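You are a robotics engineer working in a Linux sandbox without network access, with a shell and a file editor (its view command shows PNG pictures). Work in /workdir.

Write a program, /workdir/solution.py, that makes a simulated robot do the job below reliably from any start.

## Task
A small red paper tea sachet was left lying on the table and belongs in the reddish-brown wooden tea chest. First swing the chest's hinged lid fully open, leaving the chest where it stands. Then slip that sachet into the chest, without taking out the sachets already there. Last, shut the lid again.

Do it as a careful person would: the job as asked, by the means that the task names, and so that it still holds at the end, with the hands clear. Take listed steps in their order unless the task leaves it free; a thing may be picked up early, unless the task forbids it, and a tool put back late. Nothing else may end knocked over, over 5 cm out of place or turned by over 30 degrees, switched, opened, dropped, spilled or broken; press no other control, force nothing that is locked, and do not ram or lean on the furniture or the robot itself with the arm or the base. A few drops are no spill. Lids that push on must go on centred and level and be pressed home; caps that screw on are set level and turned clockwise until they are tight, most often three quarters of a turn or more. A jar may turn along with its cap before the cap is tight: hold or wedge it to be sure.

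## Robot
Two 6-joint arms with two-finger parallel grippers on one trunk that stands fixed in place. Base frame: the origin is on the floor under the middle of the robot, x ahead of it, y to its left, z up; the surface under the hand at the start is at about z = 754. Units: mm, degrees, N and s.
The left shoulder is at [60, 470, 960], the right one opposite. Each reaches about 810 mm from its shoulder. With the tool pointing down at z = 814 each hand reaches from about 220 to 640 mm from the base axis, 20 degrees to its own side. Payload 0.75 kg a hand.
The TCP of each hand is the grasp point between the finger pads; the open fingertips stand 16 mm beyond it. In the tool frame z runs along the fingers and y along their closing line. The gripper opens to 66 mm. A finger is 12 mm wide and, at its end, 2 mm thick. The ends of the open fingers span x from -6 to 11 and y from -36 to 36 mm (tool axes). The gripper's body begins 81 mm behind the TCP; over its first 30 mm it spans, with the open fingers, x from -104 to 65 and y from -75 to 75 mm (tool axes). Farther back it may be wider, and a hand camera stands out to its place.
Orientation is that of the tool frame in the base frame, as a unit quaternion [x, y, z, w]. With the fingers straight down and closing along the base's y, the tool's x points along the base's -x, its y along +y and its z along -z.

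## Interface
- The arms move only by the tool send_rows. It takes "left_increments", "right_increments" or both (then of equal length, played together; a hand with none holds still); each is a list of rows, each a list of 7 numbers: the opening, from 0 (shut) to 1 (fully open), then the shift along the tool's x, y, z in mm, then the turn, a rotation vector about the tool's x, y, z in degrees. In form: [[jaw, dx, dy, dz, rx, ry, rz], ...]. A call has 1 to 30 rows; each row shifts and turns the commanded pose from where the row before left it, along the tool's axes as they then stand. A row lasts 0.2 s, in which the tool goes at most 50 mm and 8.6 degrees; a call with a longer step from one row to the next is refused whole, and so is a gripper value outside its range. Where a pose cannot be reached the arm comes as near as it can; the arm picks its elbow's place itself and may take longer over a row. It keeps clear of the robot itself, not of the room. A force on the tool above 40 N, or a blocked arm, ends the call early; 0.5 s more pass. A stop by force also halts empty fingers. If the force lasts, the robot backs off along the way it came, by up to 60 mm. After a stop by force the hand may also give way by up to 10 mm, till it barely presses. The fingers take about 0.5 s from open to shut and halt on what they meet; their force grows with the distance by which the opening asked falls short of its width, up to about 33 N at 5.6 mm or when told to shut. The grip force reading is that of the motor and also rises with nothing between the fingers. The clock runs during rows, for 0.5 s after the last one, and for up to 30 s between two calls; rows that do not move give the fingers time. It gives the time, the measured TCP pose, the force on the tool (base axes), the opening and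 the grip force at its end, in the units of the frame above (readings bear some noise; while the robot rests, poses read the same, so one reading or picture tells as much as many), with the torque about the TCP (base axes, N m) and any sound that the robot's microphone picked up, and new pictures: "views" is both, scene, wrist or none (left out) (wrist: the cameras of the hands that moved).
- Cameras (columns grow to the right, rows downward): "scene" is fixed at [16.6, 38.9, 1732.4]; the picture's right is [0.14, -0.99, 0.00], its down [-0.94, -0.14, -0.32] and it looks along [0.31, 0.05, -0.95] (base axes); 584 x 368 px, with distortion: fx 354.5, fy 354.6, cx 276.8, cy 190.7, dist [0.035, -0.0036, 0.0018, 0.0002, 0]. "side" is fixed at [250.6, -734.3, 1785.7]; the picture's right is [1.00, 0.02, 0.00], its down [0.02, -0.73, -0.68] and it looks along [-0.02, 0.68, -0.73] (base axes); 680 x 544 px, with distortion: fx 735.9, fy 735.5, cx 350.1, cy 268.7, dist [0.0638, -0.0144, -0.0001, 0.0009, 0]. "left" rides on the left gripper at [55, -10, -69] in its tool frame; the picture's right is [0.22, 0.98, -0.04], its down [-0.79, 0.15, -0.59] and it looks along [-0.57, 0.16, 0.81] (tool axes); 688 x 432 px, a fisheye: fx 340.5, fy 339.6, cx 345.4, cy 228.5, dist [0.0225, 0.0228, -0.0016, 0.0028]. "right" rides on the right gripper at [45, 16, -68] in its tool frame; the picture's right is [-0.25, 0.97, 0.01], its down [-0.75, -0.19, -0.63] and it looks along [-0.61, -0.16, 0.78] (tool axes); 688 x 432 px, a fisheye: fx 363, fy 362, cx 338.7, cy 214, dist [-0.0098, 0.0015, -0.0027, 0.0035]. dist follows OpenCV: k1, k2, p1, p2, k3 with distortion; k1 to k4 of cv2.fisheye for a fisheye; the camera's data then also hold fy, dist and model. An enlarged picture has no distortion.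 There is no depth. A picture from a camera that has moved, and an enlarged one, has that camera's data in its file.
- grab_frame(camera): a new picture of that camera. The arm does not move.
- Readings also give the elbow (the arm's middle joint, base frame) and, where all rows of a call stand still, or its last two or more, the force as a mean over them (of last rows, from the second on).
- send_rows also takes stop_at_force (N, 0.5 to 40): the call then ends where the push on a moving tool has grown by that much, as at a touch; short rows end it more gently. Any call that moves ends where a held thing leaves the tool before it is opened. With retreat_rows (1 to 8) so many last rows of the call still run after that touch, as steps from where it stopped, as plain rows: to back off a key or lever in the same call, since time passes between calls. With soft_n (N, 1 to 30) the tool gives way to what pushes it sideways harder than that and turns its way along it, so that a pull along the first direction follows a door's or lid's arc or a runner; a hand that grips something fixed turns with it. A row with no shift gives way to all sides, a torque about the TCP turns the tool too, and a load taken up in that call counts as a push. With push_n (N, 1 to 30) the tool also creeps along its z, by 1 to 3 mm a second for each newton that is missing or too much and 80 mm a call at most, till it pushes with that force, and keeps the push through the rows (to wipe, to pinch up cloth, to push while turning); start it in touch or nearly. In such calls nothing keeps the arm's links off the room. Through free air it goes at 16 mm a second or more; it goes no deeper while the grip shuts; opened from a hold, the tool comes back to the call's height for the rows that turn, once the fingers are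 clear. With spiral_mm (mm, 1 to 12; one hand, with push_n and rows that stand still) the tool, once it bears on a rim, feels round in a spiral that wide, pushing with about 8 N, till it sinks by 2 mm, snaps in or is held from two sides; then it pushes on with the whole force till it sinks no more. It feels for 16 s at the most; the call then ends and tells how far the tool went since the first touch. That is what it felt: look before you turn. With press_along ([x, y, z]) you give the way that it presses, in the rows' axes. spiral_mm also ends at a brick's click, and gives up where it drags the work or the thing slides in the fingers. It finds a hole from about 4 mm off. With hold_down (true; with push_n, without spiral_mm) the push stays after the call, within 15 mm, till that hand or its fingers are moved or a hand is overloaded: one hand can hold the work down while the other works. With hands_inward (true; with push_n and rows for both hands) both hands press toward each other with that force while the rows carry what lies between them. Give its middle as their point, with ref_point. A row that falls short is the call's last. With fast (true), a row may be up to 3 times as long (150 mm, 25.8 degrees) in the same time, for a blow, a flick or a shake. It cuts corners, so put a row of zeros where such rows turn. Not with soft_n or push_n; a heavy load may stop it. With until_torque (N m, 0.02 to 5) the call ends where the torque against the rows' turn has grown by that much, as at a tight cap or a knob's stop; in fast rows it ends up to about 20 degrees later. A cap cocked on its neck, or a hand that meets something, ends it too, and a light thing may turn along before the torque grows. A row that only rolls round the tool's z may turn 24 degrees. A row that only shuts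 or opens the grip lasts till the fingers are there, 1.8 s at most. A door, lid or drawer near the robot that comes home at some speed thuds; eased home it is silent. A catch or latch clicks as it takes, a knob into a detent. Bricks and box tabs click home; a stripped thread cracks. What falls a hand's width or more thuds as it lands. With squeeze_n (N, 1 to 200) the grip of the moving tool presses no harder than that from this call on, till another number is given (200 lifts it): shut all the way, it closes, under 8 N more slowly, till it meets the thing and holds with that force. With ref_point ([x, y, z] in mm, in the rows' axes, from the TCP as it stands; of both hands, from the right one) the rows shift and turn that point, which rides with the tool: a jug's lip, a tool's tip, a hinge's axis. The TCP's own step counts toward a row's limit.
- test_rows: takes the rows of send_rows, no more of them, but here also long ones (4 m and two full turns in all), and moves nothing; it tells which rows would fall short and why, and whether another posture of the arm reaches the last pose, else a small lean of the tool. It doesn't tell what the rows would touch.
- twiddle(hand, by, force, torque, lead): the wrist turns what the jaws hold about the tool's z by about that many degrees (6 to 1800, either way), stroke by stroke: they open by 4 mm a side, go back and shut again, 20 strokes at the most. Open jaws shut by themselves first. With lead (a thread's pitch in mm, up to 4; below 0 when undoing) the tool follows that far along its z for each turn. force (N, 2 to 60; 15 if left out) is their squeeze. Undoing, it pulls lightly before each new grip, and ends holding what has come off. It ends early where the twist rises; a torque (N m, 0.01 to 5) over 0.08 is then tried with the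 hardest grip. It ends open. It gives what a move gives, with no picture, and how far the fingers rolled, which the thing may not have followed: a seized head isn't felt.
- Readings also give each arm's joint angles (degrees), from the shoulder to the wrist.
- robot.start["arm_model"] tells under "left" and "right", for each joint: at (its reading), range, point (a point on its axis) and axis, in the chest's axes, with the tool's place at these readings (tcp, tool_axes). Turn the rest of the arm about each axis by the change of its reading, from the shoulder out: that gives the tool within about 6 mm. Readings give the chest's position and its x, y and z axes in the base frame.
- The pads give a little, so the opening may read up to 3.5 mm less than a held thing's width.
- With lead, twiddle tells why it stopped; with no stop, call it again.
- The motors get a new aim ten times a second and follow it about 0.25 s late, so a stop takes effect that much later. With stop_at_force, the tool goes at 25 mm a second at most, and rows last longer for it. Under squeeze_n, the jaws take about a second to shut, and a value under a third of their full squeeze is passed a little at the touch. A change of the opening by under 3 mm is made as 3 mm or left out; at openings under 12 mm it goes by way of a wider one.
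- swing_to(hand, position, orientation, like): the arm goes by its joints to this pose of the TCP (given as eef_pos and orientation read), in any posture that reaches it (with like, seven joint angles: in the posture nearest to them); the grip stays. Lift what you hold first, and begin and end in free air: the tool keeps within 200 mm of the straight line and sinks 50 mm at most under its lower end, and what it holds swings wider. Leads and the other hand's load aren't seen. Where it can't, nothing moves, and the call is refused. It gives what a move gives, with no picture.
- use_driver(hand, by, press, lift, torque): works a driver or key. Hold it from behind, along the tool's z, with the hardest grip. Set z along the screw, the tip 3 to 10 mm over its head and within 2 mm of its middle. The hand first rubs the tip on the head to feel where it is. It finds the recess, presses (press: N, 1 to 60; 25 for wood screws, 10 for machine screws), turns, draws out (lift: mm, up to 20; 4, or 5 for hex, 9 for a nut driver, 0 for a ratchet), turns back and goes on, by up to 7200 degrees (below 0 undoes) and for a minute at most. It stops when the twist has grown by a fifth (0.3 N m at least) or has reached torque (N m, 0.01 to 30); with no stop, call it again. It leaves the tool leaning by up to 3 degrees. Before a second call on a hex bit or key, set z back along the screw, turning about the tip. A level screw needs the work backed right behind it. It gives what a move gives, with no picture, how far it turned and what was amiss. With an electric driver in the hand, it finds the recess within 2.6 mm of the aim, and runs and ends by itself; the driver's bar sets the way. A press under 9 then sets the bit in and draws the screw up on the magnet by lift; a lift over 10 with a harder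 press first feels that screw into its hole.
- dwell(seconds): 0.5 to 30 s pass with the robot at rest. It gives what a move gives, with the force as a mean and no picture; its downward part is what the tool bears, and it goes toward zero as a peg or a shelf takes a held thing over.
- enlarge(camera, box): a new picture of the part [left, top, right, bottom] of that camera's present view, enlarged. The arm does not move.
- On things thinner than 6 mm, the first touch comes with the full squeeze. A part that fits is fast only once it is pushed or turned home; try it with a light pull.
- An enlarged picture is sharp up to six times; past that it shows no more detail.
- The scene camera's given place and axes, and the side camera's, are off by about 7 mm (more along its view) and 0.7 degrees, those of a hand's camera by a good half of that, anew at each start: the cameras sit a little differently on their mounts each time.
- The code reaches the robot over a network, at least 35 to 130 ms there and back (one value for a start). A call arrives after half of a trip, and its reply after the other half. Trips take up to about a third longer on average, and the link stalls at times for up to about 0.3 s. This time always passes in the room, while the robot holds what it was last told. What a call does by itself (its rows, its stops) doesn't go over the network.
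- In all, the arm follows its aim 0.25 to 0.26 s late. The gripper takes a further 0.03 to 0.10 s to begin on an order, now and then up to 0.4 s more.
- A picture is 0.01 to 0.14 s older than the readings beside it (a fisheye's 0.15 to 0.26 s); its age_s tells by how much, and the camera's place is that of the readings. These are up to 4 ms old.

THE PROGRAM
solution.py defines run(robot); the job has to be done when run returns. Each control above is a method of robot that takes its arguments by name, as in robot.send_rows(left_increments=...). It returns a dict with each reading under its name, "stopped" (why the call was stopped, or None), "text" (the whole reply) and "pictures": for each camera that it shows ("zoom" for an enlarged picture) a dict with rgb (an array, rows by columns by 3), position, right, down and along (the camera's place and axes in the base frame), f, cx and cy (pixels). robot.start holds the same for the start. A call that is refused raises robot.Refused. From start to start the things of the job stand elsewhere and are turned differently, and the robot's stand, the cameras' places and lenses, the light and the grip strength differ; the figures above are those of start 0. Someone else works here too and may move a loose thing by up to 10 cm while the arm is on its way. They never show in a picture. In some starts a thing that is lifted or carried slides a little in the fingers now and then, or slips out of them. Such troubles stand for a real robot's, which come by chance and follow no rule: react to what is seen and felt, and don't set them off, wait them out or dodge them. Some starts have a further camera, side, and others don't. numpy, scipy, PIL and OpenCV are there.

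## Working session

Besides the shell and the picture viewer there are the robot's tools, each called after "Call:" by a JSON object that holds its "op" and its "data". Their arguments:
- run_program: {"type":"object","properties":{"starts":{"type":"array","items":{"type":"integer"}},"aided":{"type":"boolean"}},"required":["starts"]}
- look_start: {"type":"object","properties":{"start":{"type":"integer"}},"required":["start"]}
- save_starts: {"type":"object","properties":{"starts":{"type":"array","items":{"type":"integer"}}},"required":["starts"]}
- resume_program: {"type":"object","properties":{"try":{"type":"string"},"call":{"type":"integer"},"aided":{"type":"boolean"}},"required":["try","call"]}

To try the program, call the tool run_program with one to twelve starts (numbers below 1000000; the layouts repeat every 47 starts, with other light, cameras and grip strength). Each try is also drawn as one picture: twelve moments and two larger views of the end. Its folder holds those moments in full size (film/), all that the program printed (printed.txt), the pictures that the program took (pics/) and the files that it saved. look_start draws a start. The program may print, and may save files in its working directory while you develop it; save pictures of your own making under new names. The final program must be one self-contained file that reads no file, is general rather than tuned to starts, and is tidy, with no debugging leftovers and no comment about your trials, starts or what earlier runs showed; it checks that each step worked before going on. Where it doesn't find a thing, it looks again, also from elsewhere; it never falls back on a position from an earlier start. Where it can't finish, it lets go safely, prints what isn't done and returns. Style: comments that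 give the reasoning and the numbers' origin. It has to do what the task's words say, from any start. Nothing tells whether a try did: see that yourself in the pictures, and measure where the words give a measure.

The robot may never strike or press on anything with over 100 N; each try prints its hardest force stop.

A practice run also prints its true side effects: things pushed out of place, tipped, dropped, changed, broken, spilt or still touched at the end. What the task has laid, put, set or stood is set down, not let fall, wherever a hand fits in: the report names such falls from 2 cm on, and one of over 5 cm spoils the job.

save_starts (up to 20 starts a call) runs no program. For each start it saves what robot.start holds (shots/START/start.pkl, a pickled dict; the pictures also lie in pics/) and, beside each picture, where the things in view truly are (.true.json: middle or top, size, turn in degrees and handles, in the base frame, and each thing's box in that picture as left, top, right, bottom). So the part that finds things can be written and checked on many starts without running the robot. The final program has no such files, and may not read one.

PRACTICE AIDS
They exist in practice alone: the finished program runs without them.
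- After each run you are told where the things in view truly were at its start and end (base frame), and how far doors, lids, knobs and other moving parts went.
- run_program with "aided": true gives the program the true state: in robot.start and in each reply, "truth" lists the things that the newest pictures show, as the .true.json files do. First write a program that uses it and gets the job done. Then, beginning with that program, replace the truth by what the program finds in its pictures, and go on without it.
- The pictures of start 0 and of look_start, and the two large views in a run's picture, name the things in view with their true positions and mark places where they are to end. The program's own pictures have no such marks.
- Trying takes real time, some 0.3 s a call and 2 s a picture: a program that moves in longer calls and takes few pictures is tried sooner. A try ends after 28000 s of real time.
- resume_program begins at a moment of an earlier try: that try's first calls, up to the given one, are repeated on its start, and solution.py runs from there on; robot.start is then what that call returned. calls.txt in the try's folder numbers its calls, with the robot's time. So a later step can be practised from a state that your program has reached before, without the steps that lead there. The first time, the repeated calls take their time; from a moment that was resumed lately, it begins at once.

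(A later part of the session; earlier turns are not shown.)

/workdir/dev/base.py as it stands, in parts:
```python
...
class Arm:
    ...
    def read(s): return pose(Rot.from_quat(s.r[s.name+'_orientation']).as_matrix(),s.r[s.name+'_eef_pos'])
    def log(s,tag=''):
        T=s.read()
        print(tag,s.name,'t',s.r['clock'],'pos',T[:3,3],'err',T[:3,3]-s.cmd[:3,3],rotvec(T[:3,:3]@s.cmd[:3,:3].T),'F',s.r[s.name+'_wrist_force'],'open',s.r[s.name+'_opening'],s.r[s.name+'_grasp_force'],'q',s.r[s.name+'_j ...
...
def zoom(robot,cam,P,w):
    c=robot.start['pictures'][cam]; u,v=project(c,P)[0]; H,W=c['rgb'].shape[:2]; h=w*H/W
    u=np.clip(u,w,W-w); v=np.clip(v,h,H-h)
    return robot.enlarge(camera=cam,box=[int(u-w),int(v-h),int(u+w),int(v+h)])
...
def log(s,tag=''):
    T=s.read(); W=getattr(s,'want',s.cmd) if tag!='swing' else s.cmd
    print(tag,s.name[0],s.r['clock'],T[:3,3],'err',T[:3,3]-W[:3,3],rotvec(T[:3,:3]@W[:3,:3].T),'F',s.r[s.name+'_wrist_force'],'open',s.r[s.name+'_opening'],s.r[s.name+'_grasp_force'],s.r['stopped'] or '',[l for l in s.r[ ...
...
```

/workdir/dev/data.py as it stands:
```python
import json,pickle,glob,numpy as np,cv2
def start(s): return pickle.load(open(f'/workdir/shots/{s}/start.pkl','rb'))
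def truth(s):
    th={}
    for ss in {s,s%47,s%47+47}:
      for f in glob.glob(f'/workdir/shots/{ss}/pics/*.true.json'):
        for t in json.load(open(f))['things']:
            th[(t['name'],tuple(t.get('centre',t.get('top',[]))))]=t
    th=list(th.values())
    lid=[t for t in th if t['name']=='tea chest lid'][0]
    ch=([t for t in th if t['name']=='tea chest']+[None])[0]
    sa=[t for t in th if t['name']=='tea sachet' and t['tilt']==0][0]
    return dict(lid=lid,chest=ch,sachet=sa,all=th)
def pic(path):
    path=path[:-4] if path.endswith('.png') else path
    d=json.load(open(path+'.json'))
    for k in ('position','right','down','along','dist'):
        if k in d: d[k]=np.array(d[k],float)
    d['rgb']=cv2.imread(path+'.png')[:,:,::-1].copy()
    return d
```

```bash
cd /workdir; cat >> dev/data.py <<'E'
def run(n,s): return pickle.load(open(f'/workdir/runs/{n:03d}_start{s}/data.pkl','rb'))
S8=[0,2,4,5,7,8,9,11,12,16,27,34]
def sheet(ims,cols,w,out='/tmp/m.png',labels=None):
    o=[]
    for i,im in enumerate(ims):
        im=cv2.resize(np.ascontiguousarray(im[:,:,::-1]),(w,int(im.shape[0]*w/im.shape[1])),interpolation=cv2.INTER_AREA if w<im.shape[1] else cv2.INTER_CUBIC)
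        if labels is not None: cv2.putText(im,str(labels[i]),(4,16),0,0.5,(0,0,0),3);cv2.putText(im,str(labels[i]),(4,16),0,0.5,(0,255,255),1)
        o.append(im)
    rows=[]
    for i in range(0,len(o),cols):
        r=o[i:i+cols]; h=max(x.shape[0] for x in r)
        rows.append(np.hstack([np.pad(x,((0,h-x.shape[0]),(0,0),(0,0))) for x in r]+[np.zeros((h,w,3),np.uint8)]*(cols-len(r))))
    cv2.imwrite(out,np.vstack(rows))
def wrist(r): return [(k,v) for k,v in r['pictures'].items() if k in('left','right')][0]
E
cat > /tmp/a.py <<'E'
import sys; sys.path.insert(0,'/workdir/dev')
from data import *
ims=[];lab=[]
for s in S8:
    D=run(8,s)
    for k in ('s30','k90'):
        ims.append(wrist(D[k])[1]['rgb']);lab.append((s,k,wrist(D[k])[0]))
sheet(ims,4,440,labels=lab)
sheet([run(8,s)['s30z']['pictures']['zoom']['rgb'] for s in (4,5)],2,900,'/tmp/m2.png')
E
python3 /tmp/a.py
```

```text
(no output)
```

View /tmp/m.png

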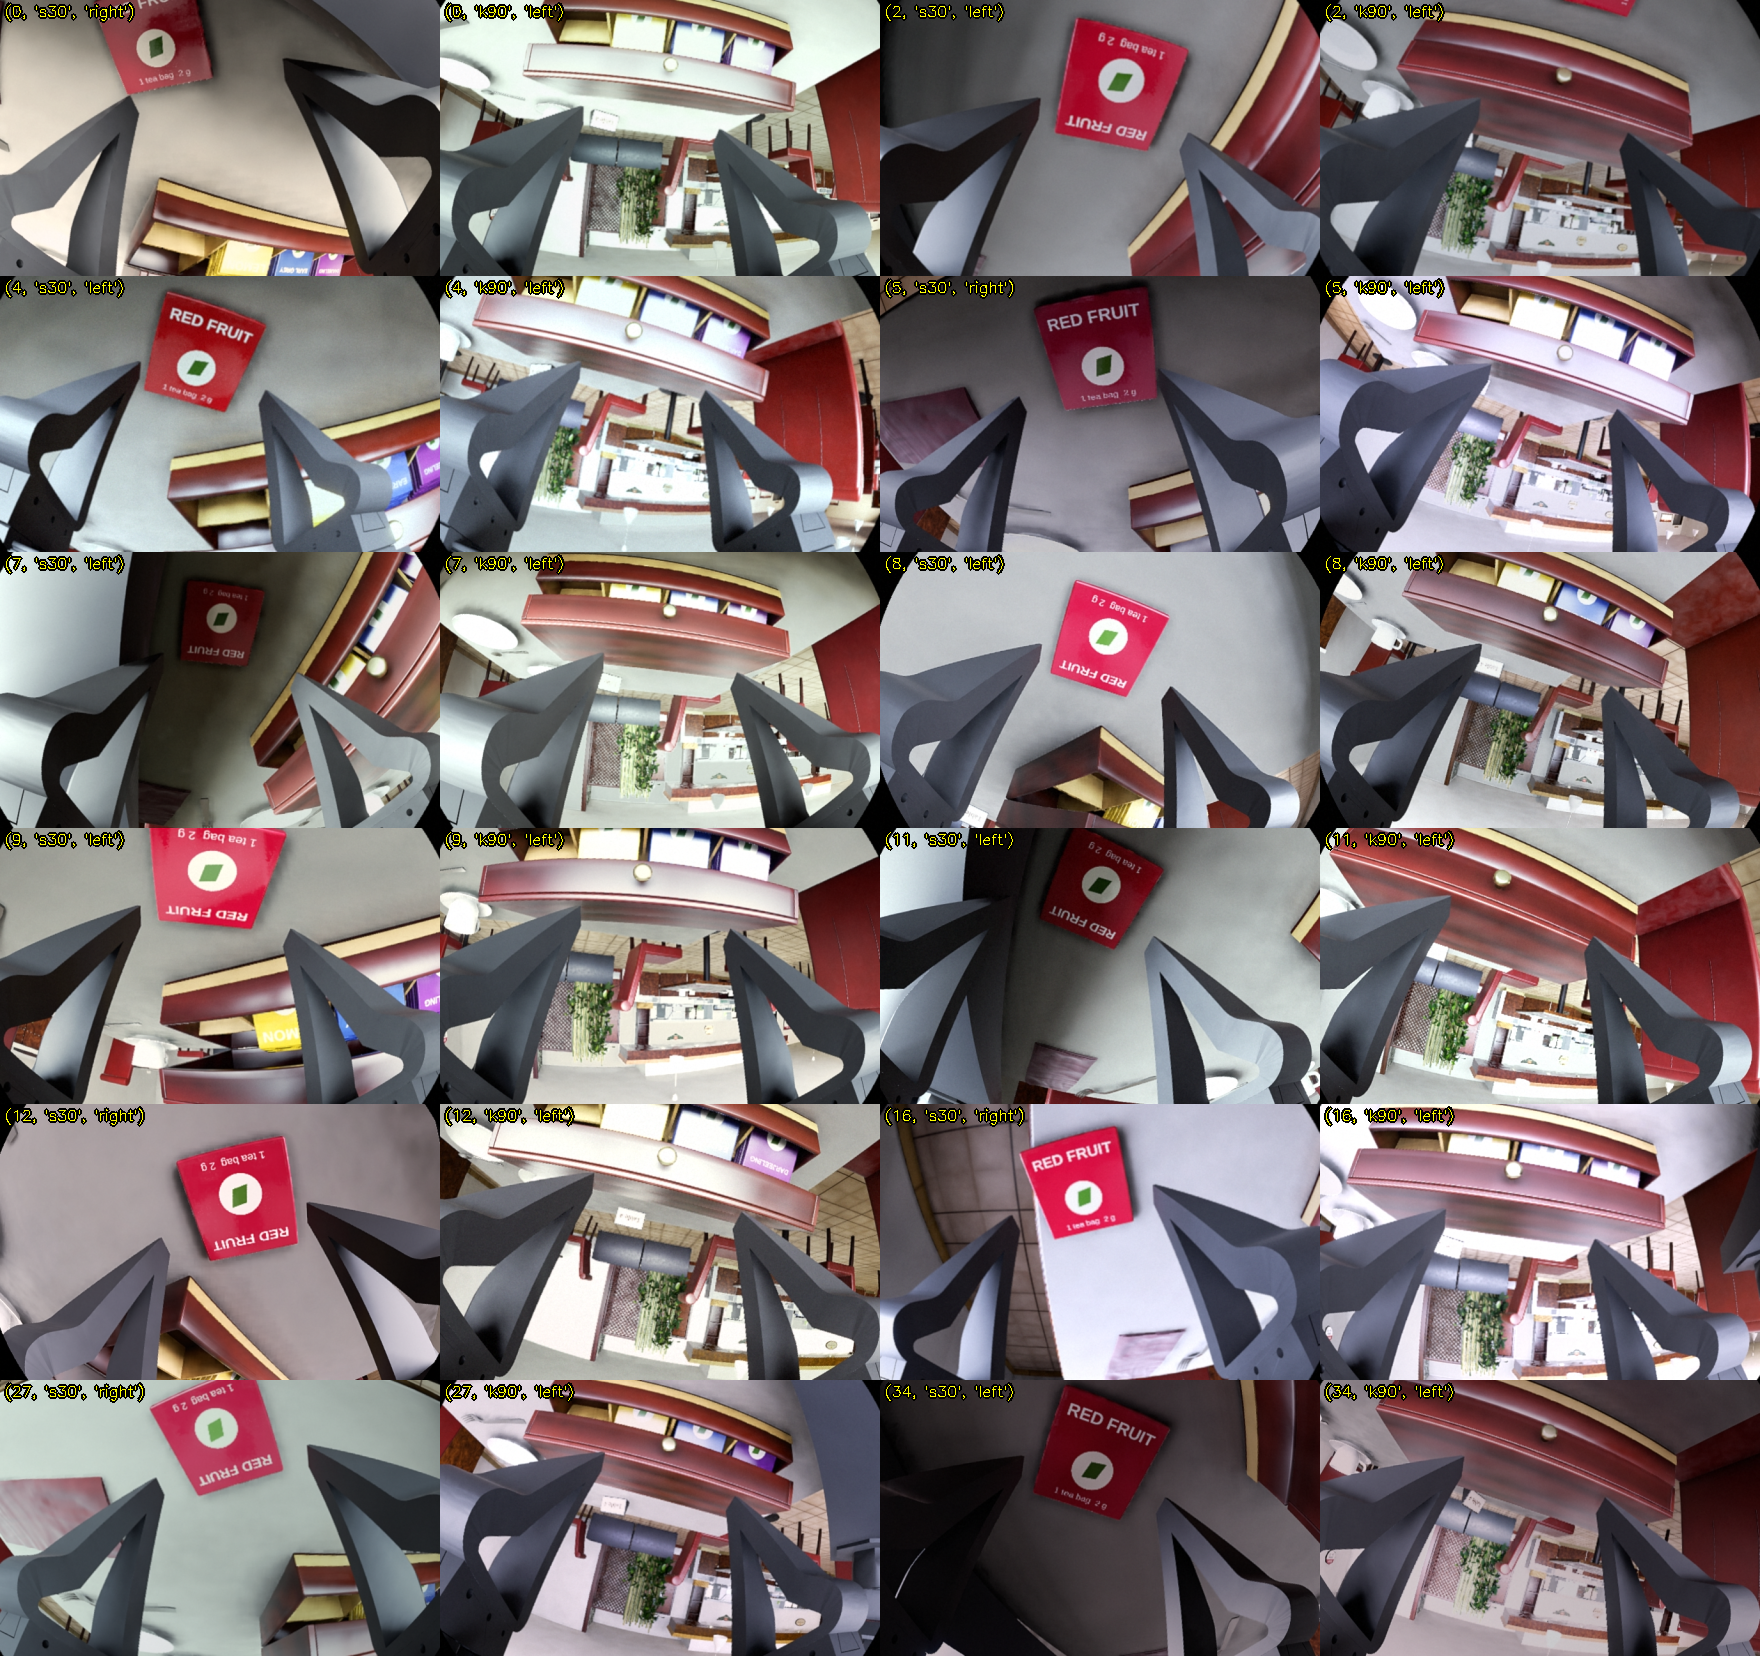

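View /tmp/m2.png

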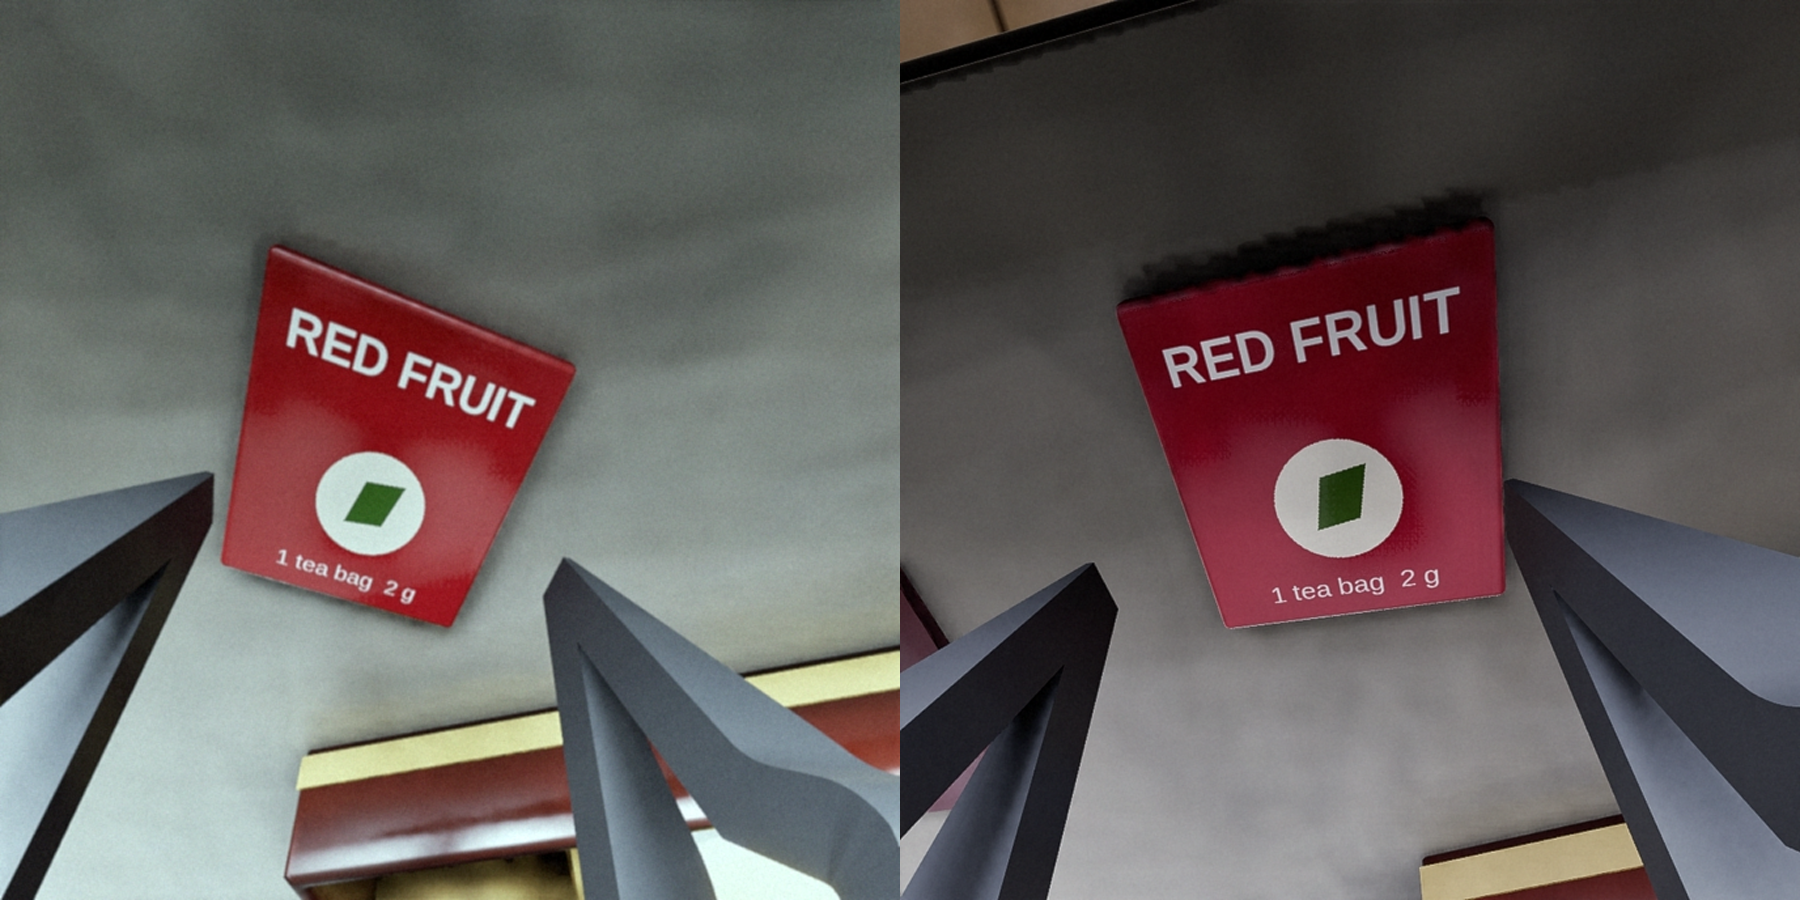

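```bash
cd /workdir; mkdir -p src; cat > src/a_geom.py <<'E'
import cv2
import numpy as np
from scipy.spatial.transform import Rotation

# ------------------------------------------------------------------ geometry
# Poses are 4 x 4 matrices; lengths are in mm and angles in degrees.

UP = np.array([0.0, 0.0, 1.0])


def unit(v):
    v = np.asarray(v, float)
    return v / (np.linalg.norm(v, axis=-1, keepdims=True) + 1e-12)


def rot(axis, degrees):
    c, s = np.cos(np.radians(degrees)), np.sin(np.radians(degrees))
    return np.array({"x": [[1, 0, 0], [0, c, -s], [0, s, c]],
                     "y": [[c, 0, s], [0, 1, 0], [-s, 0, c]],
                     "z": [[c, -s, 0], [s, c, 0], [0, 0, 1]]}[axis])


def from_rotvec(degrees):
    return cv2.Rodrigues(np.radians(np.asarray(degrees, float)))[0]


def to_rotvec(R):
    return Rotation.from_matrix(R).as_rotvec(degrees=True)


def pose(R=np.eye(3), position=(0, 0, 0)):
    T = np.eye(4)
    T[:3, :3], T[:3, 3] = R, position
    return T


def inverse(T):
    return pose(T[:3, :3].T, -T[:3, :3].T @ T[:3, 3])


def apply(T, points):
    return np.asarray(points, float) @ T[:3, :3].T + T[:3, 3]


def shifted(T, by):
    return pose(T[:3, :3], T[:3, 3] + by)


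def nudged(T, change):
    """T shifted by change[:3] and turned about its origin by change[3:6]."""
    return pose(from_rotvec(change[3:6]) @ T[:3, :3], T[:3, 3] + change[:3])


def heading(v):
    return np.degrees(np.arctan2(v[1], v[0]))


def wrap(degrees, period=360):
    return (degrees + period / 2) % period - period / 2


def poses_between(A, B, step, turn=6.0):
    """Evenly spaced poses from A (left out) to B."""
    d, w = B[:3, 3] - A[:3, 3], to_rotvec(B[:3, :3] @ A[:3, :3].T)
    n = max(1, int(np.ceil(max(np.linalg.norm(d) / step, np.linalg.norm(w) / turn))))
    return [nudged(A, np.r_[d, w] * i / n) for i in range(1, n + 1)]


# ------------------------------------------------------------------ pictures

class View:
    """A picture with its lens and its camera's pose."""

    def __init__(self, picture):
        self.rgb = np.asarray(picture["rgb"], np.float32)
        self.size = np.array(self.rgb.shape[1::-1])
        axes = np.column_stack([picture[k] for k in ("right", "down", "along")])
        self.pose = pose(Rotation.from_matrix(axes).as_matrix(), picture["position"])
        self.f = np.array([picture["f"], picture.get("fy", picture["f"])])
        self.centre = np.array([picture["cx"], picture["cy"]])
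        self.fisheye = picture.get("model") == "fisheye"
        self.dist = np.r_[picture.get("dist", []), np.zeros(5)][:5]

    def lens(self, points):
        """Pixels of points given in the camera's frame."""
        xy, z, k = points[..., :2], points[..., 2:], self.dist
        if self.fisheye:
            t = np.arctan2(np.linalg.norm(xy, axis=-1, keepdims=True), z)
            t2 = np.minimum(t * t, 2.0)     # the polynomial only holds within the picture
            xy = unit(xy) * t * (1 + t2 * (k[0] + t2 * (k[1] + t2 * (k[2] + t2 * k[3]))))
        else:
            xy = xy / np.maximum(z, 1.0)
            if k.any():
                x, y = xy[..., :1], xy[..., 1:]
                r2 = np.minimum(x * x + y * y, 2.0)
                xy = (xy * (1 + r2 * (k[0] + r2 * (k[1] + r2 * k[4])) + 2 * (k[2] * y + k[3] * x))
                      + r2 * k[[3, 2]])
        return xy * self.f + self.centre

    def project(self, points):
        """Pixels of points given in the base frame."""
        return self.lens(apply(inverse(self.pose), points))

    def shows(self, pixels, margin=2):
        return np.all((pixels >= margin) & (pixels <= self.size - 1 - margin), axis=-1)


def sample(image, pixels):
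    """The image's values at pixels (rows x columns x 2), interpolated."""
    return cv2.remap(image, pixels.astype(np.float32), None, cv2.INTER_LINEAR,
                     borderMode=cv2.BORDER_REPLICATE)


E
cat > /tmp/a.py <<'E'
import sys; sys.path.insert(0,'/workdir/dev'); sys.path.insert(0,'/workdir/src')
from data import *; from a_geom import *
from scipy.optimize import least_squares
np.set_printoptions(precision=2,suppress=True)
r=run(8,4)['s30z']; print(r.keys()); p=r['pictures']['zoom']; print({k:v if k!='rgb' else v.shape for k,v in p.items()})
r0=run(8,4)['s30']; T=pose(Rotation.from_quat(r0['left_orientation']).as_matrix(),r0['left_eef_pos'])
v=View(p); C=inverse(T)@v.pose; sc=v.size[0]/900
def hit(uv,y,dy=0):
    d=C[:3,:3]@np.r_[(np.array(uv)*sc-v.centre)/v.f,1]; o=C[:3,3]+[0,dy,0]; return o+d*(y-o[1])/d[1]
Lp=[(213,473),(212,527),(167,560),(0,630),(35,900),(0,705),(5,900)]; Rp=[(564,558),(544,595),(580,643),(738,750),(560,900),(720,836),(586,900)]
dy=least_squares(lambda x:np.ravel([(hit(a,-33,x[0])-hit(b,33,x[0]))[[0,2]] for a,b in zip(Lp[:3],Rp[:3])]),[0]).x[0]; print(dy,C[:3,3])
for a,b in zip(Lp,Rp): print(hit(a,-33,dy),hit(b,33,dy))
E
python3 /tmp/a.py
```

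```text
dict_keys(['stopped', 'text', '1.31 times; it has an f, cx and cy of its own', 'truth', 'pictures'])
{'position': array([275.7,  97.6, 859.1]), 'right': array([0.08, 1.  , 0.02]), 'down': array([ 0.75, -0.07,  0.66]), 'along': array([ 0.66, -0.04, -0.75]), 'f': 433.8, 'cx': 321.2, 'cy': 485.9, 'age_s': 0.173, 'rgb': (688, 688, 3)}
0.6658668094883168 [ 56.52 -11.76 -70.01]
[  5.38 -33.    22.79] [ 5.46 33.   22.12]
[ -6.14 -33.    23.63] [-3.99 33.   22.37]
[  3.78 -33.    -1.85] [ 1.95 33.    1.31]
[ 22.63 -33.   -38.37] [ 20.11  33.   -34.56]
[ -9.84 -33.   -43.87] [-21.57  33.   -31.82]
[ 16.76 -33.   -40.54] [ 13.17  33.   -40.25]
[ -2.71 -33.   -46.93] [-14.4  33.  -34.9]
```

```bash
cd /workdir; cat > src/b_fit.py <<'E'
from a_geom import *  #SRC
# -------------------------------------------------------------- edge fitting
# Everything is located by laying a wire model over a picture. A model is a function
# from its parameters to "ticks" in the camera's frame: an array N x 2 x 3 that holds
# points on the edges, each with a second point 1 mm further along its edge.

def ticks(a, b, spacing):
    a, b = np.asarray(a, float), np.asarray(b, float)
    n = max(2, int(round(np.linalg.norm(b - a) / spacing)))
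    points = a + (b - a) * ((np.arange(n) + 0.5) / n)[:, None]
    return np.stack([points, points + unit(b - a)], axis=1)


class Edges:
    """The edges of one picture, and the fitting of a model to them."""

    def __init__(self, view, image=None, faint=2.0):
        """Without an image, all colour edges count. With one (a single channel), only those
        that have the higher value to the right of the tick. faint: half-weight gradient."""
        self.view, self.faint, self.signed = view, faint, image is not None
        if image is None:
            image = 100 * np.log(view.rgb + 30)     # edges in shade then count like lit ones
        image = cv2.GaussianBlur(image.astype(np.float32), (0, 0), 1.0)
        self.gx, self.gy = (cv2.Sobel(image, cv2.CV_32F, *d, scale=1 / 8) for d in ((1, 0), (0, 1)))
        self.hidden = np.zeros(view.rgb.shape[:2], np.float32)

    def _across(self, model, x, reach):
        """Pixels and normals of the ticks, and the edges found across each of them."""
        ends = self.view.lens(model(x))
        at, along = ends[:, 0], unit(ends[:, 1] - ends[:, 0])
        normal = along[:, ::-1] * [-1, 1]
        steps = np.arange(-reach - 1, reach + 2)
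        pixels = at[:, None] + steps[:, None] * normal[:, None]
        gx, gy = (np.atleast_3d(sample(g, pixels)) for g in (self.gx, self.gy))
        nx, ny = normal[:, :1, None], normal[:, 1:, None]
        rise = gx * nx + gy * ny
        rise = rise[..., 0] if self.signed else np.linalg.norm(rise, axis=2)
        askew = np.linalg.norm(gy * nx - gx * ny, axis=2)[:, 1:-1]
        before, here, after = rise[:, :-2], rise[:, 1:-1], rise[:, 2:]
        seen = (self.view.shows(pixels) & (sample(self.hidden, pixels) == 0))[:, 1:-1]
        strength = np.maximum(here - 2 * askew, 0) * ((here > before) & (here >= after) & seen)
        place = steps[1:-1] + np.clip((after - before) / (2 * (2 * here - before - after) + 1e-6), -1, 1)
        return at, normal, place, strength ** 2 / (strength ** 2 + self.faint ** 2), seen[:, reach]

    def _slopes(self, model, x, sigma, at, normal):
        """How far each tick moves across its edge, in pixels for one sigma of each parameter."""
        return np.column_stack([np.sum((self.view.lens(model(x + d * 0.01)[:, 0]) - at) * normal, 1) * 100
                                for d in np.diag(sigma)])

    def support(self, model, x, within=1.5):
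        """For each tick, how well an edge bears it out (0 to 1), and whether it is in view."""
        _, _, place, weight, seen = self._across(model, x, int(2 * within) + 1)
        return np.max(weight * np.exp(-0.5 * (place / within) ** 2), axis=1), seen

    def refine(self, model, x, mean, sigma, widths=(5, 3, 2, 1.5, 1.2)):
        """Pulls the model onto the edges near it; mean and sigma say what was known before."""
        x = np.array(x, float)
        for width in widths:
            at, normal, place, weight, _ = self._across(model, x, int(3 * width) + 1)
            J = self._slopes(model, x, sigma, at, normal)
            step = np.zeros(len(x))
            for _ in range(5):
                pull = weight * np.exp(-0.5 * ((place - (J @ step)[:, None]) / width) ** 2)
                # 0.15 stands for "no edge here". Neighbouring ticks share their errors,
                # so each counts as a measurement of only 2 px (a weight of 1/4).
                pull /= 4 * (pull.sum(1, keepdims=True) + 0.15)
                step = np.linalg.solve((J.T * pull.sum(1)) @ J + np.eye(len(x)),
                                       J.T @ (pull * place).sum(1) - (x - mean) / sigma)
            x += step * sigma
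        return x

    def guesses(self, model, mean, sigma, count, reach=90):
        """Distinct parameter sets near which the model meets many edges. Random draws are
        improved step by step against a table of the edges across each tick."""
        at, normal, _, weight, _ = self._across(model, mean, reach)
        J = self._slopes(model, mean, sigma, at, normal).astype(np.float32)
        rows = np.arange(len(J)) * (2 * reach + 1) + reach
        stride = np.linalg.cholesky(np.linalg.inv(J.T @ J / len(J) + 25 * np.eye(len(mean))))
        random = np.random.default_rng(0)
        draws = random.normal(size=(6000, len(mean))) * 1.2
        for width, keep in ((8, 1200), (4, 400), (2, 200)):
            table = cv2.GaussianBlur(weight.astype(np.float32), (6 * width + 1, 1), width)
            table = np.minimum(table * width * 2.5, 1)
            # Cluttered parts of the picture have edges everywhere and so prove less.
            table = (table - 0.5 * cv2.blur(table, (41, 1))).ravel()

            def worth(d):
                moved = np.clip(np.rint(d.astype(np.float32) @ J.T), -reach, reach).astype(int)
                return table[moved + rows].sum(1) - (d ** 2).sum(1)

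            draws = draws[np.argsort(-worth(draws))[:keep]]
            value = worth(draws)
            for _ in range(12):
                trial = draws + random.normal(size=draws.shape) @ stride.T * width * 0.45
                trial_value = worth(trial)
                better = trial_value > value
                draws[better], value[better] = trial[better], trial_value[better]
        chosen = []
        for d in draws[np.argsort(-value)]:
            if len(chosen) < count and all(np.sqrt(np.mean((J @ (d - c)) ** 2)) > 4 for c in chosen):
                chosen.append(d)
        return [mean + d * sigma for d in chosen]

    def fit(self, model, mean, sigma, tries=8):
        """The best parameters, and the share of the ticks in view that lie on an edge."""
        mean, sigma = np.asarray(mean, float), np.asarray(sigma, float)
        found = []
        for x in [mean] + (self.guesses(model, mean, sigma, tries) if tries else []):
            x = self.refine(model, x, mean, sigma)
            borne, seen = self.support(model, x)
            found.append((borne.sum() - np.sum(((x - mean) / sigma) ** 2), x,
                          borne[seen].sum() / max(seen.sum(), 0.3 * len(seen))))
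        return max(found, key=lambda f: f[0])[1:]


E
cat > dev/vis.py <<'E'
import cv2,numpy as np
def draw(view,pts,col=(0,255,0),im=None,sc=2,borne=None):
    if im is None: im=cv2.resize(view.rgb.astype(np.uint8),None,fx=sc,fy=sc,interpolation=cv2.INTER_CUBIC)
    px=view.lens(pts[:,0] if pts.ndim==3 else pts)
    for i,p in enumerate(px):
        if np.all(np.abs(p)<5000): cv2.circle(im,(int(((p[0]+.5)*sc-.5)*16),int(((p[1]+.5)*sc-.5)*16)),int(16*sc*.8),col if borne is None or borne[i]>.4 else (0,128,255),-1,cv2.LINE_AA,4)
    return im
E
cat > /tmp/fing.py <<'E'
import sys; sys.path.insert(0,'/workdir/dev'); sys.path.insert(0,'/workdir/src')
from data import *; from b_fit import *; from vis import *
from scipy.optimize import least_squares
np.set_printoptions(precision=3,suppress=True,linewidth=200)
def tool(r,h): return pose(Rotation.from_quat(r[h+'_orientation']).as_matrix(),r[h+'_eef_pos'])
# g: gap0, slope, xa, za, xb, zb, ma, mb, xc, zc, mc, md, oy, omy, omx
def finger(g,op):
    g0,k,xa,za,xb,zb,ma,mb,xc,zc,mc,md,oy,omy,kx=g; out=[]
    for s in (-1,1):
        P=lambda x,z,dy=0:[x,s*(op/2+g0+k*(16-z)+kx*x+dy),z]
        def T(a,b,n):
            a,b=np.array(a),np.array(b); p=a+(b-a)*((np.arange(n)+.5)/n)[:,None]; return np.stack([p,p+unit(b-a)],1)
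        out+=[T(P(xa,za),P(xb,zb),10),T(P(xa,za),P(xa+ma*45,za-45),22),T(P(xb,zb),P(xb+mb*50,zb-50),25),T(P(xc,zc),P(xc+mc*30,zc-30),15),T(P(xc,zc),P(xc+md*30,zc-30),15),T(P(xa,za,oy),P(xa+ma*45,za-45,oy+omy*45),22)]
    return np.concatenate(out)
r=run(8,4); v=View(r['s30z']['pictures']['zoom']); C=inverse(tool(r['s30'],'left'))@v.pose; sc=688/900
Lp=np.array([(213,473),(212,527),(167,560),(0,630),(35,900),(0,705),(5,900),(0,513),(207,471)])*sc; Rp=np.array([(564,558),(544,595),(580,643),(738,750),(560,900),(720,836),(586,900),(830,770),(570,558)])*sc
def res(x):
    g=x[:15]; F=v.lens(apply(inverse(shifted(C,x[15:])),finger(g,66)))[:,0]; o=[]
    for F1,P in ((F[:109],Lp),(F[109:],Rp)):
        segs=np.split(F1,np.cumsum([10,22,25,15,15]))
        for sg,ids in zip(segs,((0,1),(0,3),(1,4),(2,5),(2,6),(7,8))):
            n=unit(sg[-1]-sg[0])[::-1]*[-1,1]; o+=[(P[i]-sg[0])@n for i in ids]
    return np.r_[o,x[15:]/3,g[0]*3,g[14]*100,g[3]-g[5]]
x=least_squares(res,[0,.05,5,20,-5,20,.3,-.2,3,0,.3,-.2,2,.2,0,0,0,0]); print(x.x,np.abs(x.fun).max()); g=x.x[:15]
items=[]
for s in S8:
    r=run(8,s); h=wrist(r['s30'])[0]; v=View(r['s30z']['pictures']['zoom']); items.append([(s,h,'z'),[(Edges(v),inverse(tool(r['s30'],h))@v.pose,66)]])
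    for h in ('left','right'):
        v=View(r['park']['pictures'][h]); items.append([(s,h),[(Edges(v),inverse(tool(r['park'],h))@v.pose,66)]])
for s in (0,1,5):
    r=run(8,s); v=View(r['k90']['pictures']['left']); C=inverse(tool(r['k90'],'left'))@v.pose
    fs=sorted(glob.glob(f'/workdir/runs/007_start{s}/pics/*left.png'))
    items.append([(s,'multi'),[(Edges(v),C,66)]+[(Edges(View(pic(fs[i]))),C,o) for i,o in ((1,40),(7,40),(8,40))+(((5,0),(6,0)) if s==5 else ())]])
for it in range(4):
    obs=[];D=[]
    for i,(name,ps) in enumerate(items):
        e,C,op=ps[0]; F=finger(g,op); d,q=e.fit(lambda d:apply(inverse(nudged(C,d)),F),np.zeros(6),[4,4,4,.4,.4,.4]); D.append(d)
        if it==3: print(name,d,round(q,2))
        for e,C,op in ps:
            F=finger(g,op); m=lambda d:apply(inverse(nudged(C,d)),F)
            d2,_=e.fit(m,d,[1,1,1.5,.4,.4,.4],2)
            at,n,pl,w,seen=e._across(m,d2,6); sc_=w*np.exp(-.5*(pl/(4 if it<2 else 2.5))**2); j=sc_.argmax(1); ok=sc_.max(1)>.35
            obs.append((i,e.view,C,op,ok,(at+n*pl[np.arange(len(j)),j][:,None])[ok],n[ok]))
    def res(x):
        g=x[:15]; d=x[15:].reshape(-1,6); Fs={o:finger(g,o)[:,0] for o in (0,40,66)}
        return np.concatenate([((v.lens(apply(inverse(nudged(C,d[i])),Fs[op][ok]))-p)*n).sum(1) for i,v,C,op,ok,p,n in obs]+[(d/[4,4,4,.4,.4,.4]).ravel()])
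    x=least_squares(res,np.r_[g,np.ravel(D)],loss='soft_l1',f_scale=.7,max_nfev=10,x_scale='jac'); g=x.x[:15]; print(g,np.median(np.abs(x.fun)))
D=x.x[15:].reshape(-1,6); print(D.mean(0),D.std(0))
ims=[]
for i in (3,6,33,len(items)-1):
    e,C,op=items[i][1][-1]; ims.append(draw(e.view,apply(inverse(nudged(C,D[i])),finger(g,op)))[-864:])
sheet(ims,2,900)
E
time python3 /tmp/fing.py
```

```text
[-0.001  0.157  6.853 19.818 -3.755 21.005  0.138 -0.691 -0.656  4.409  0.145 -0.764  2.691  0.306 -0.054  0.006  0.721  0.017] 7.51069348223787Traceback (most recent call last):
  File "/tmp/fing.py", line 31, in <module>
    r=run(8,s); v=View(r['k90']['pictures']['left']); C=inverse(tool(r['k90'],'left'))@v.pose
  File "/workdir/dev/data.py", line 21, in run
    def run(n,s): return pickle.load(open(f'/workdir/runs/{n:03d}_start{s}/data.pkl','rb'))
                                     ~~~~^^^^^^^^^^^^^^^^^^^^^^^^^^^^^^^^^^^^^^^^^^^^^^^^^
FileNotFoundError: [Errno 2] No such file or directory: '/workdir/runs/008_start1/data.pkl'

real	0m1.168s
user	0m0.784s
sys	0m0.496s
```

View /tmp/m.png

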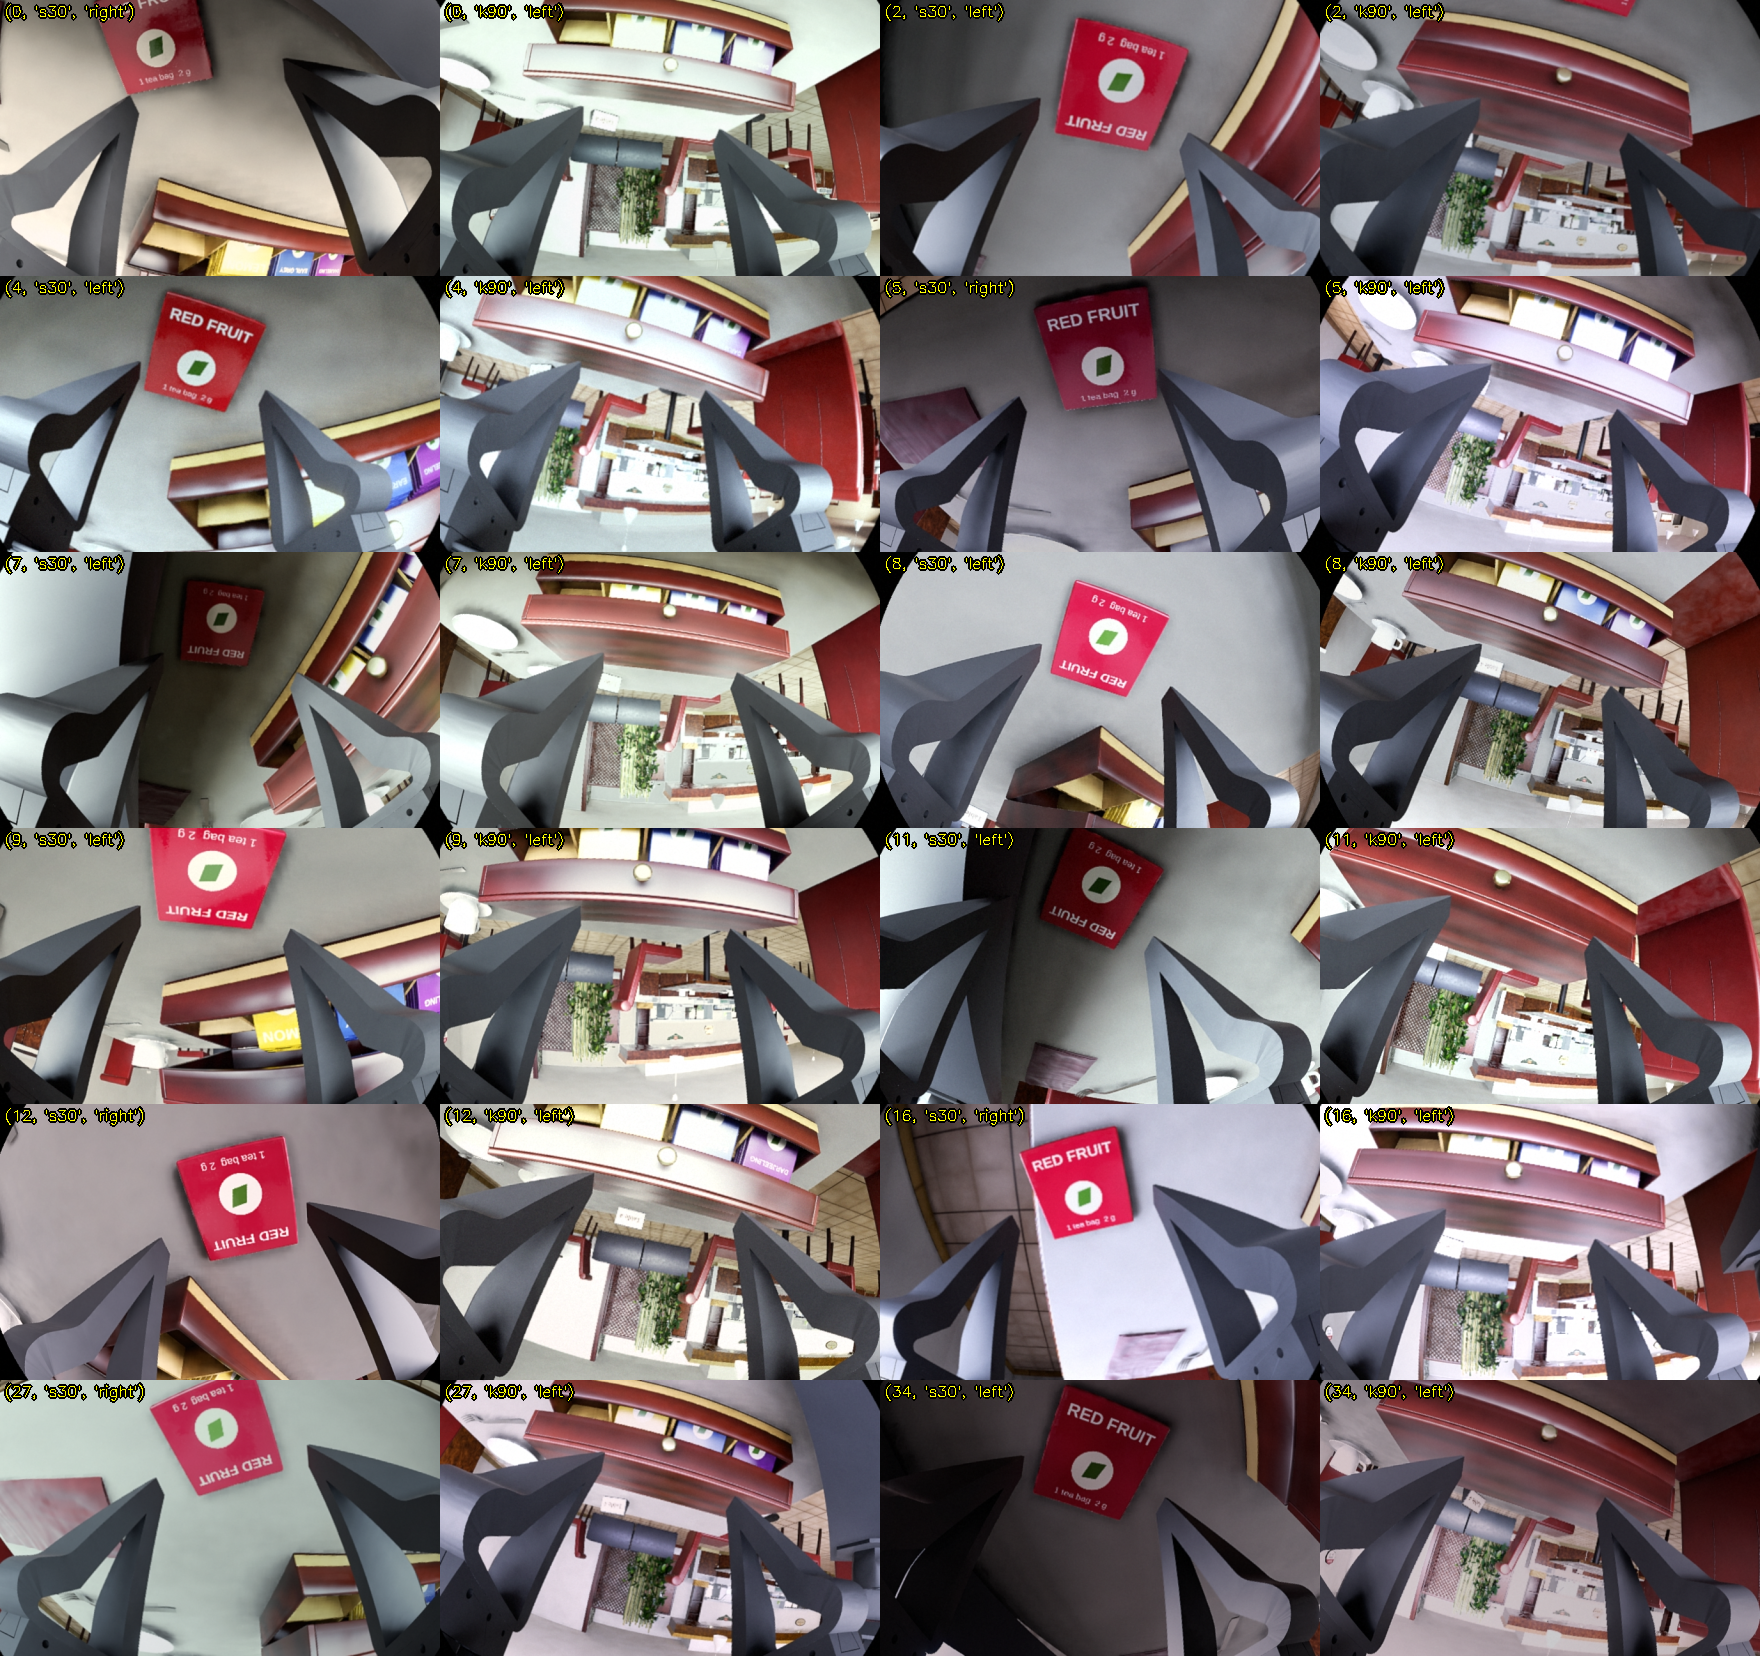

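```bash
cd /workdir; python3 - <<'E'
s=open('/tmp/fing.py').read()
s=s.replace("""    g0,k,xa,za,xb,zb,ma,mb,xc,zc,mc,md,oy,omy,kx=g; out=[]
    for s in (-1,1):
""","""    out=[]
    for s,gg in zip((-1,1),g.reshape(2,15)):
        g0,k,xa,za,xb,zb,ma,mb,xc,zc,mc,md,oy,omy,kx=gg
""").replace("x[:15]","x[:30]").replace("x[15:]","x[30:]")
s=s.replace("return np.r_[o,x[30:]/3,g[0]*3,g[14]*100,g[3]-g[5]]","return np.r_[o,x[30:]/3,g[::15]*3,g[14::15]*100,g[3::15]-g[5::15],(g[1::15]-.08)*100,(g[:15]-g[15:])[[2,3,4,5,9]]]")
s=s.replace("[0,.05,5,20,-5,20,.3,-.2,3,0,.3,-.2,2,.2,0,0,0,0]","[0,.05,5,20,-5,20,.3,-.2,3,0,.3,-.2,2,.2,0]*2+[0,0,0]")
s=s.replace("r=run(8,s); v=View(r['k90']['pictures']['left']); C=inverse(tool(r['k90'],'left'))@v.pose","r=start(s); v=View(r['pictures']['left']); C=inverse(tool(r,'left'))@v.pose")
s=s.replace("print(g,np.median","print(g.reshape(2,15),np.median").replace("if it==3: print(name,d,round(q,2))","if it==3: print(name,d[:3].round(1),round(q,2),end='; ')")
open('/tmp/fing.py','w').write(s)
E
rm /tmp/m.png; time python3 /tmp/fing.py
```

```text
[ 0.004  0.082  6.277 21.221 -4.424 21.498  0.188 -0.313  0.95   2.289  0.22  -0.371  1.194  0.388  0.002 -0.004  0.079  5.964 21.273 -3.708 21.394  0.209 -0.482  0.667  2.756  0.208 -0.611  1.716
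  0.186 -0.     0.001  0.652  0.001] 0.715383759146405
[[ 0.503  0.095  8.923 15.652 -0.899 15.591  0.193 -0.353  2.913 -1.968  0.194 -0.364  2.028  0.346  0.006]
 [-0.911  0.101  8.436 16.799 -1.221 16.911  0.196 -0.388  2.817 -3.87   0.197 -0.797  1.85   0.316 -0.002]] 0.315771620855021
[[ 0.473  0.095  8.785 15.835 -1.087 15.823  0.196 -0.35   2.758 -1.637  0.196 -0.359  2.017  0.345  0.003]
 [-0.799  0.092  8.176 16.905 -1.781 16.874  0.2   -0.334  2.933 -4.787  0.203 -0.797  1.872  0.343  0.008]] 0.28441731912403206
[[ 0.478  0.095  8.702 15.96  -1.165 15.961  0.196 -0.349  2.673 -1.473  0.196 -0.357  2.041  0.344  0.003]
 [-0.969  0.095  8.402 16.455 -1.485 16.366  0.198 -0.341  3.132 -5.09   0.2   -0.8    1.883  0.346  0.009]] 0.2545060202901698
(0, 'right', 'z') [-1.8 -2.6 -2.1] 0.84; (0, 'left') [ 1.8 -1.1 -2.3] 0.86; (0, 'right') [-1.8 -2.6 -1.1] 0.83; (2, 'left', 'z') [-0.4  1.8  3.4] 0.88; (2, 'left') [-0.6  1.8  3.4] 0.82; (2, 'right') [-1.6 -1.9  5.2] 0.85; (4, 'left', 'z') [ 2.8  0.2 -6.1] 0.88; (4, 'left') [ 3.3 -0.  -6.1] 0.82; (4, 'right') [-3.6  2.2 -2.9] 0.84; (5, 'right', 'z') [ 4.2  1.8 -2. ] 0.88; (5, 'left') [-4.9  3.6 -0.5] 0.85; (5, 'right') [ 4.3  2.  -1.5] 0.83; (7, 'left', 'z') [-0.1 -0.7 -2.7] 0.82; (7, 'left') [-0.1 -1.  -2.4] 0.79; (7, 'right') [ 0.   3.3 -0.8] 0.81; (8, 'left', 'z') [ 4.6 -0.5  1.7] 0.89; (8, 'left') [ 4.4 -0.2  1.7] 0.83; (8, 'right') [-5.3 -3.3  2.5] 0.85; (9, 'left', 'z') [-0.9  1.3  1.9] 0.87; (9, 'left') [-0.6  1.3  2.3] 0.84; (9, 'right') [ 2.8  1.  -2.2] 0.84; (11, 'left', 'z') [-4.3  1.   2.4] 0.79; (11, 'left') [-4.7  1.3  2.2] 0.82; (11, 'right') [ 5.2  0.3 -0.5] 0.89; (12, 'right', 'z') [-3.1 -2.8  9.2] 0.9; (12, 'left') [ 1.8  1.6 -3.3] 0.85; (12, 'right') [-3.6 -2.5  9.7] 0.87; (16, 'right', 'z') [ 0.1 -3.9 -0.9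] 0.86; (16, 'left') [ 1.5  1.5 -0.9] 0.77; (16, 'right') [-0.  -4.2 -0.6] 0.79; (27, 'right', 'z') [-2.3 -1.4  1.2] 0.86; (27, 'left') [ 2.1 -1.4 -1.5] 0.78; (27, 'right') [-2.6 -1.4  1.8] 0.85; (34, 'left', 'z') [2.  0.1 0.1] 0.83; (34, 'left') [2.  0.2 0.9] 0.83; (34, 'right') [ 2.8 -1.6 -0.1] 0.83; (0, 'multi') [ 1.9 -1.  -2.2] 0.84; (1, 'multi') [-2.2  2.5  1.3] 0.83; (5, 'multi') [-5.   3.3 -0.7] 0.84; [[ 0.473  0.095  8.705 15.957 -1.158 15.955  0.196 -0.35   2.677 -1.469  0.196 -0.357  2.031  0.345  0.003]
 [-1.006  0.095  8.433 16.383 -1.446 16.274  0.197 -0.341  3.153 -5.116  0.199 -0.793  1.885  0.347  0.009]] 0.2555472281831188
[-0.059 -0.056  0.236 -0.028  0.    -0.043] [2.993 2.054 3.234 0.323 0.213 0.332]
real	0m46.615s
user	1m8.533s
sys	0m1.077s
```

```bash
cd /workdir; python3 - <<'E'
s=open('/tmp/fing.py').read()
s=s.replace("items=[]\n","items=[]; g=np.array([-.25,.095,8.6,16.1,-1.3,16.1,.196,-.35,2.6,-1.3,.196,-.357,2,.345,0]*2)\n")
s=s.replace("if it==3: print(name,d[:3].round(1),round(q,2),end='; ')","if it==3: print(round(q,2),end=' ')")
s=s.replace("sheet(ims,2,900)","sheet(ims,2,700)").replace("print(g.reshape(2,15),np.median","it==3 and print(g.reshape(2,15),np.median").replace("print(x.x,np.abs(x.fun).max());","")
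open('/tmp/fing.py','w').write(s)
E
rm /tmp/m.png; time python3 /tmp/fing.py
```

```text
0.89 0.88 0.87 0.92 0.86 0.88 0.91 0.84 0.87 0.92 0.89 0.85 0.87 0.83 0.83 0.93 0.88 0.88 0.92 0.89 0.87 0.85 0.86 0.92 0.94 0.89 0.91 0.92 0.78 0.8 0.9 0.81 0.88 0.88 0.86 0.85 0.87 0.87 0.87 [[ 0.464  0.095  8.708 15.991 -1.163 15.985  0.197 -0.348  2.696 -1.463  0.197 -0.355  2.014  0.345  0.003]
 [-0.707  0.09   8.174 16.961 -1.791 16.904  0.201 -0.333  2.234 -0.951  0.202 -0.339  1.889  0.342  0.007]] 0.24475551552697666
[-0.048 -0.053  0.249 -0.039 -0.002 -0.053] [2.983 2.055 3.254 0.342 0.215 0.331]
real	0m39.634s
user	0m58.896s
sys	0m1.038s
```

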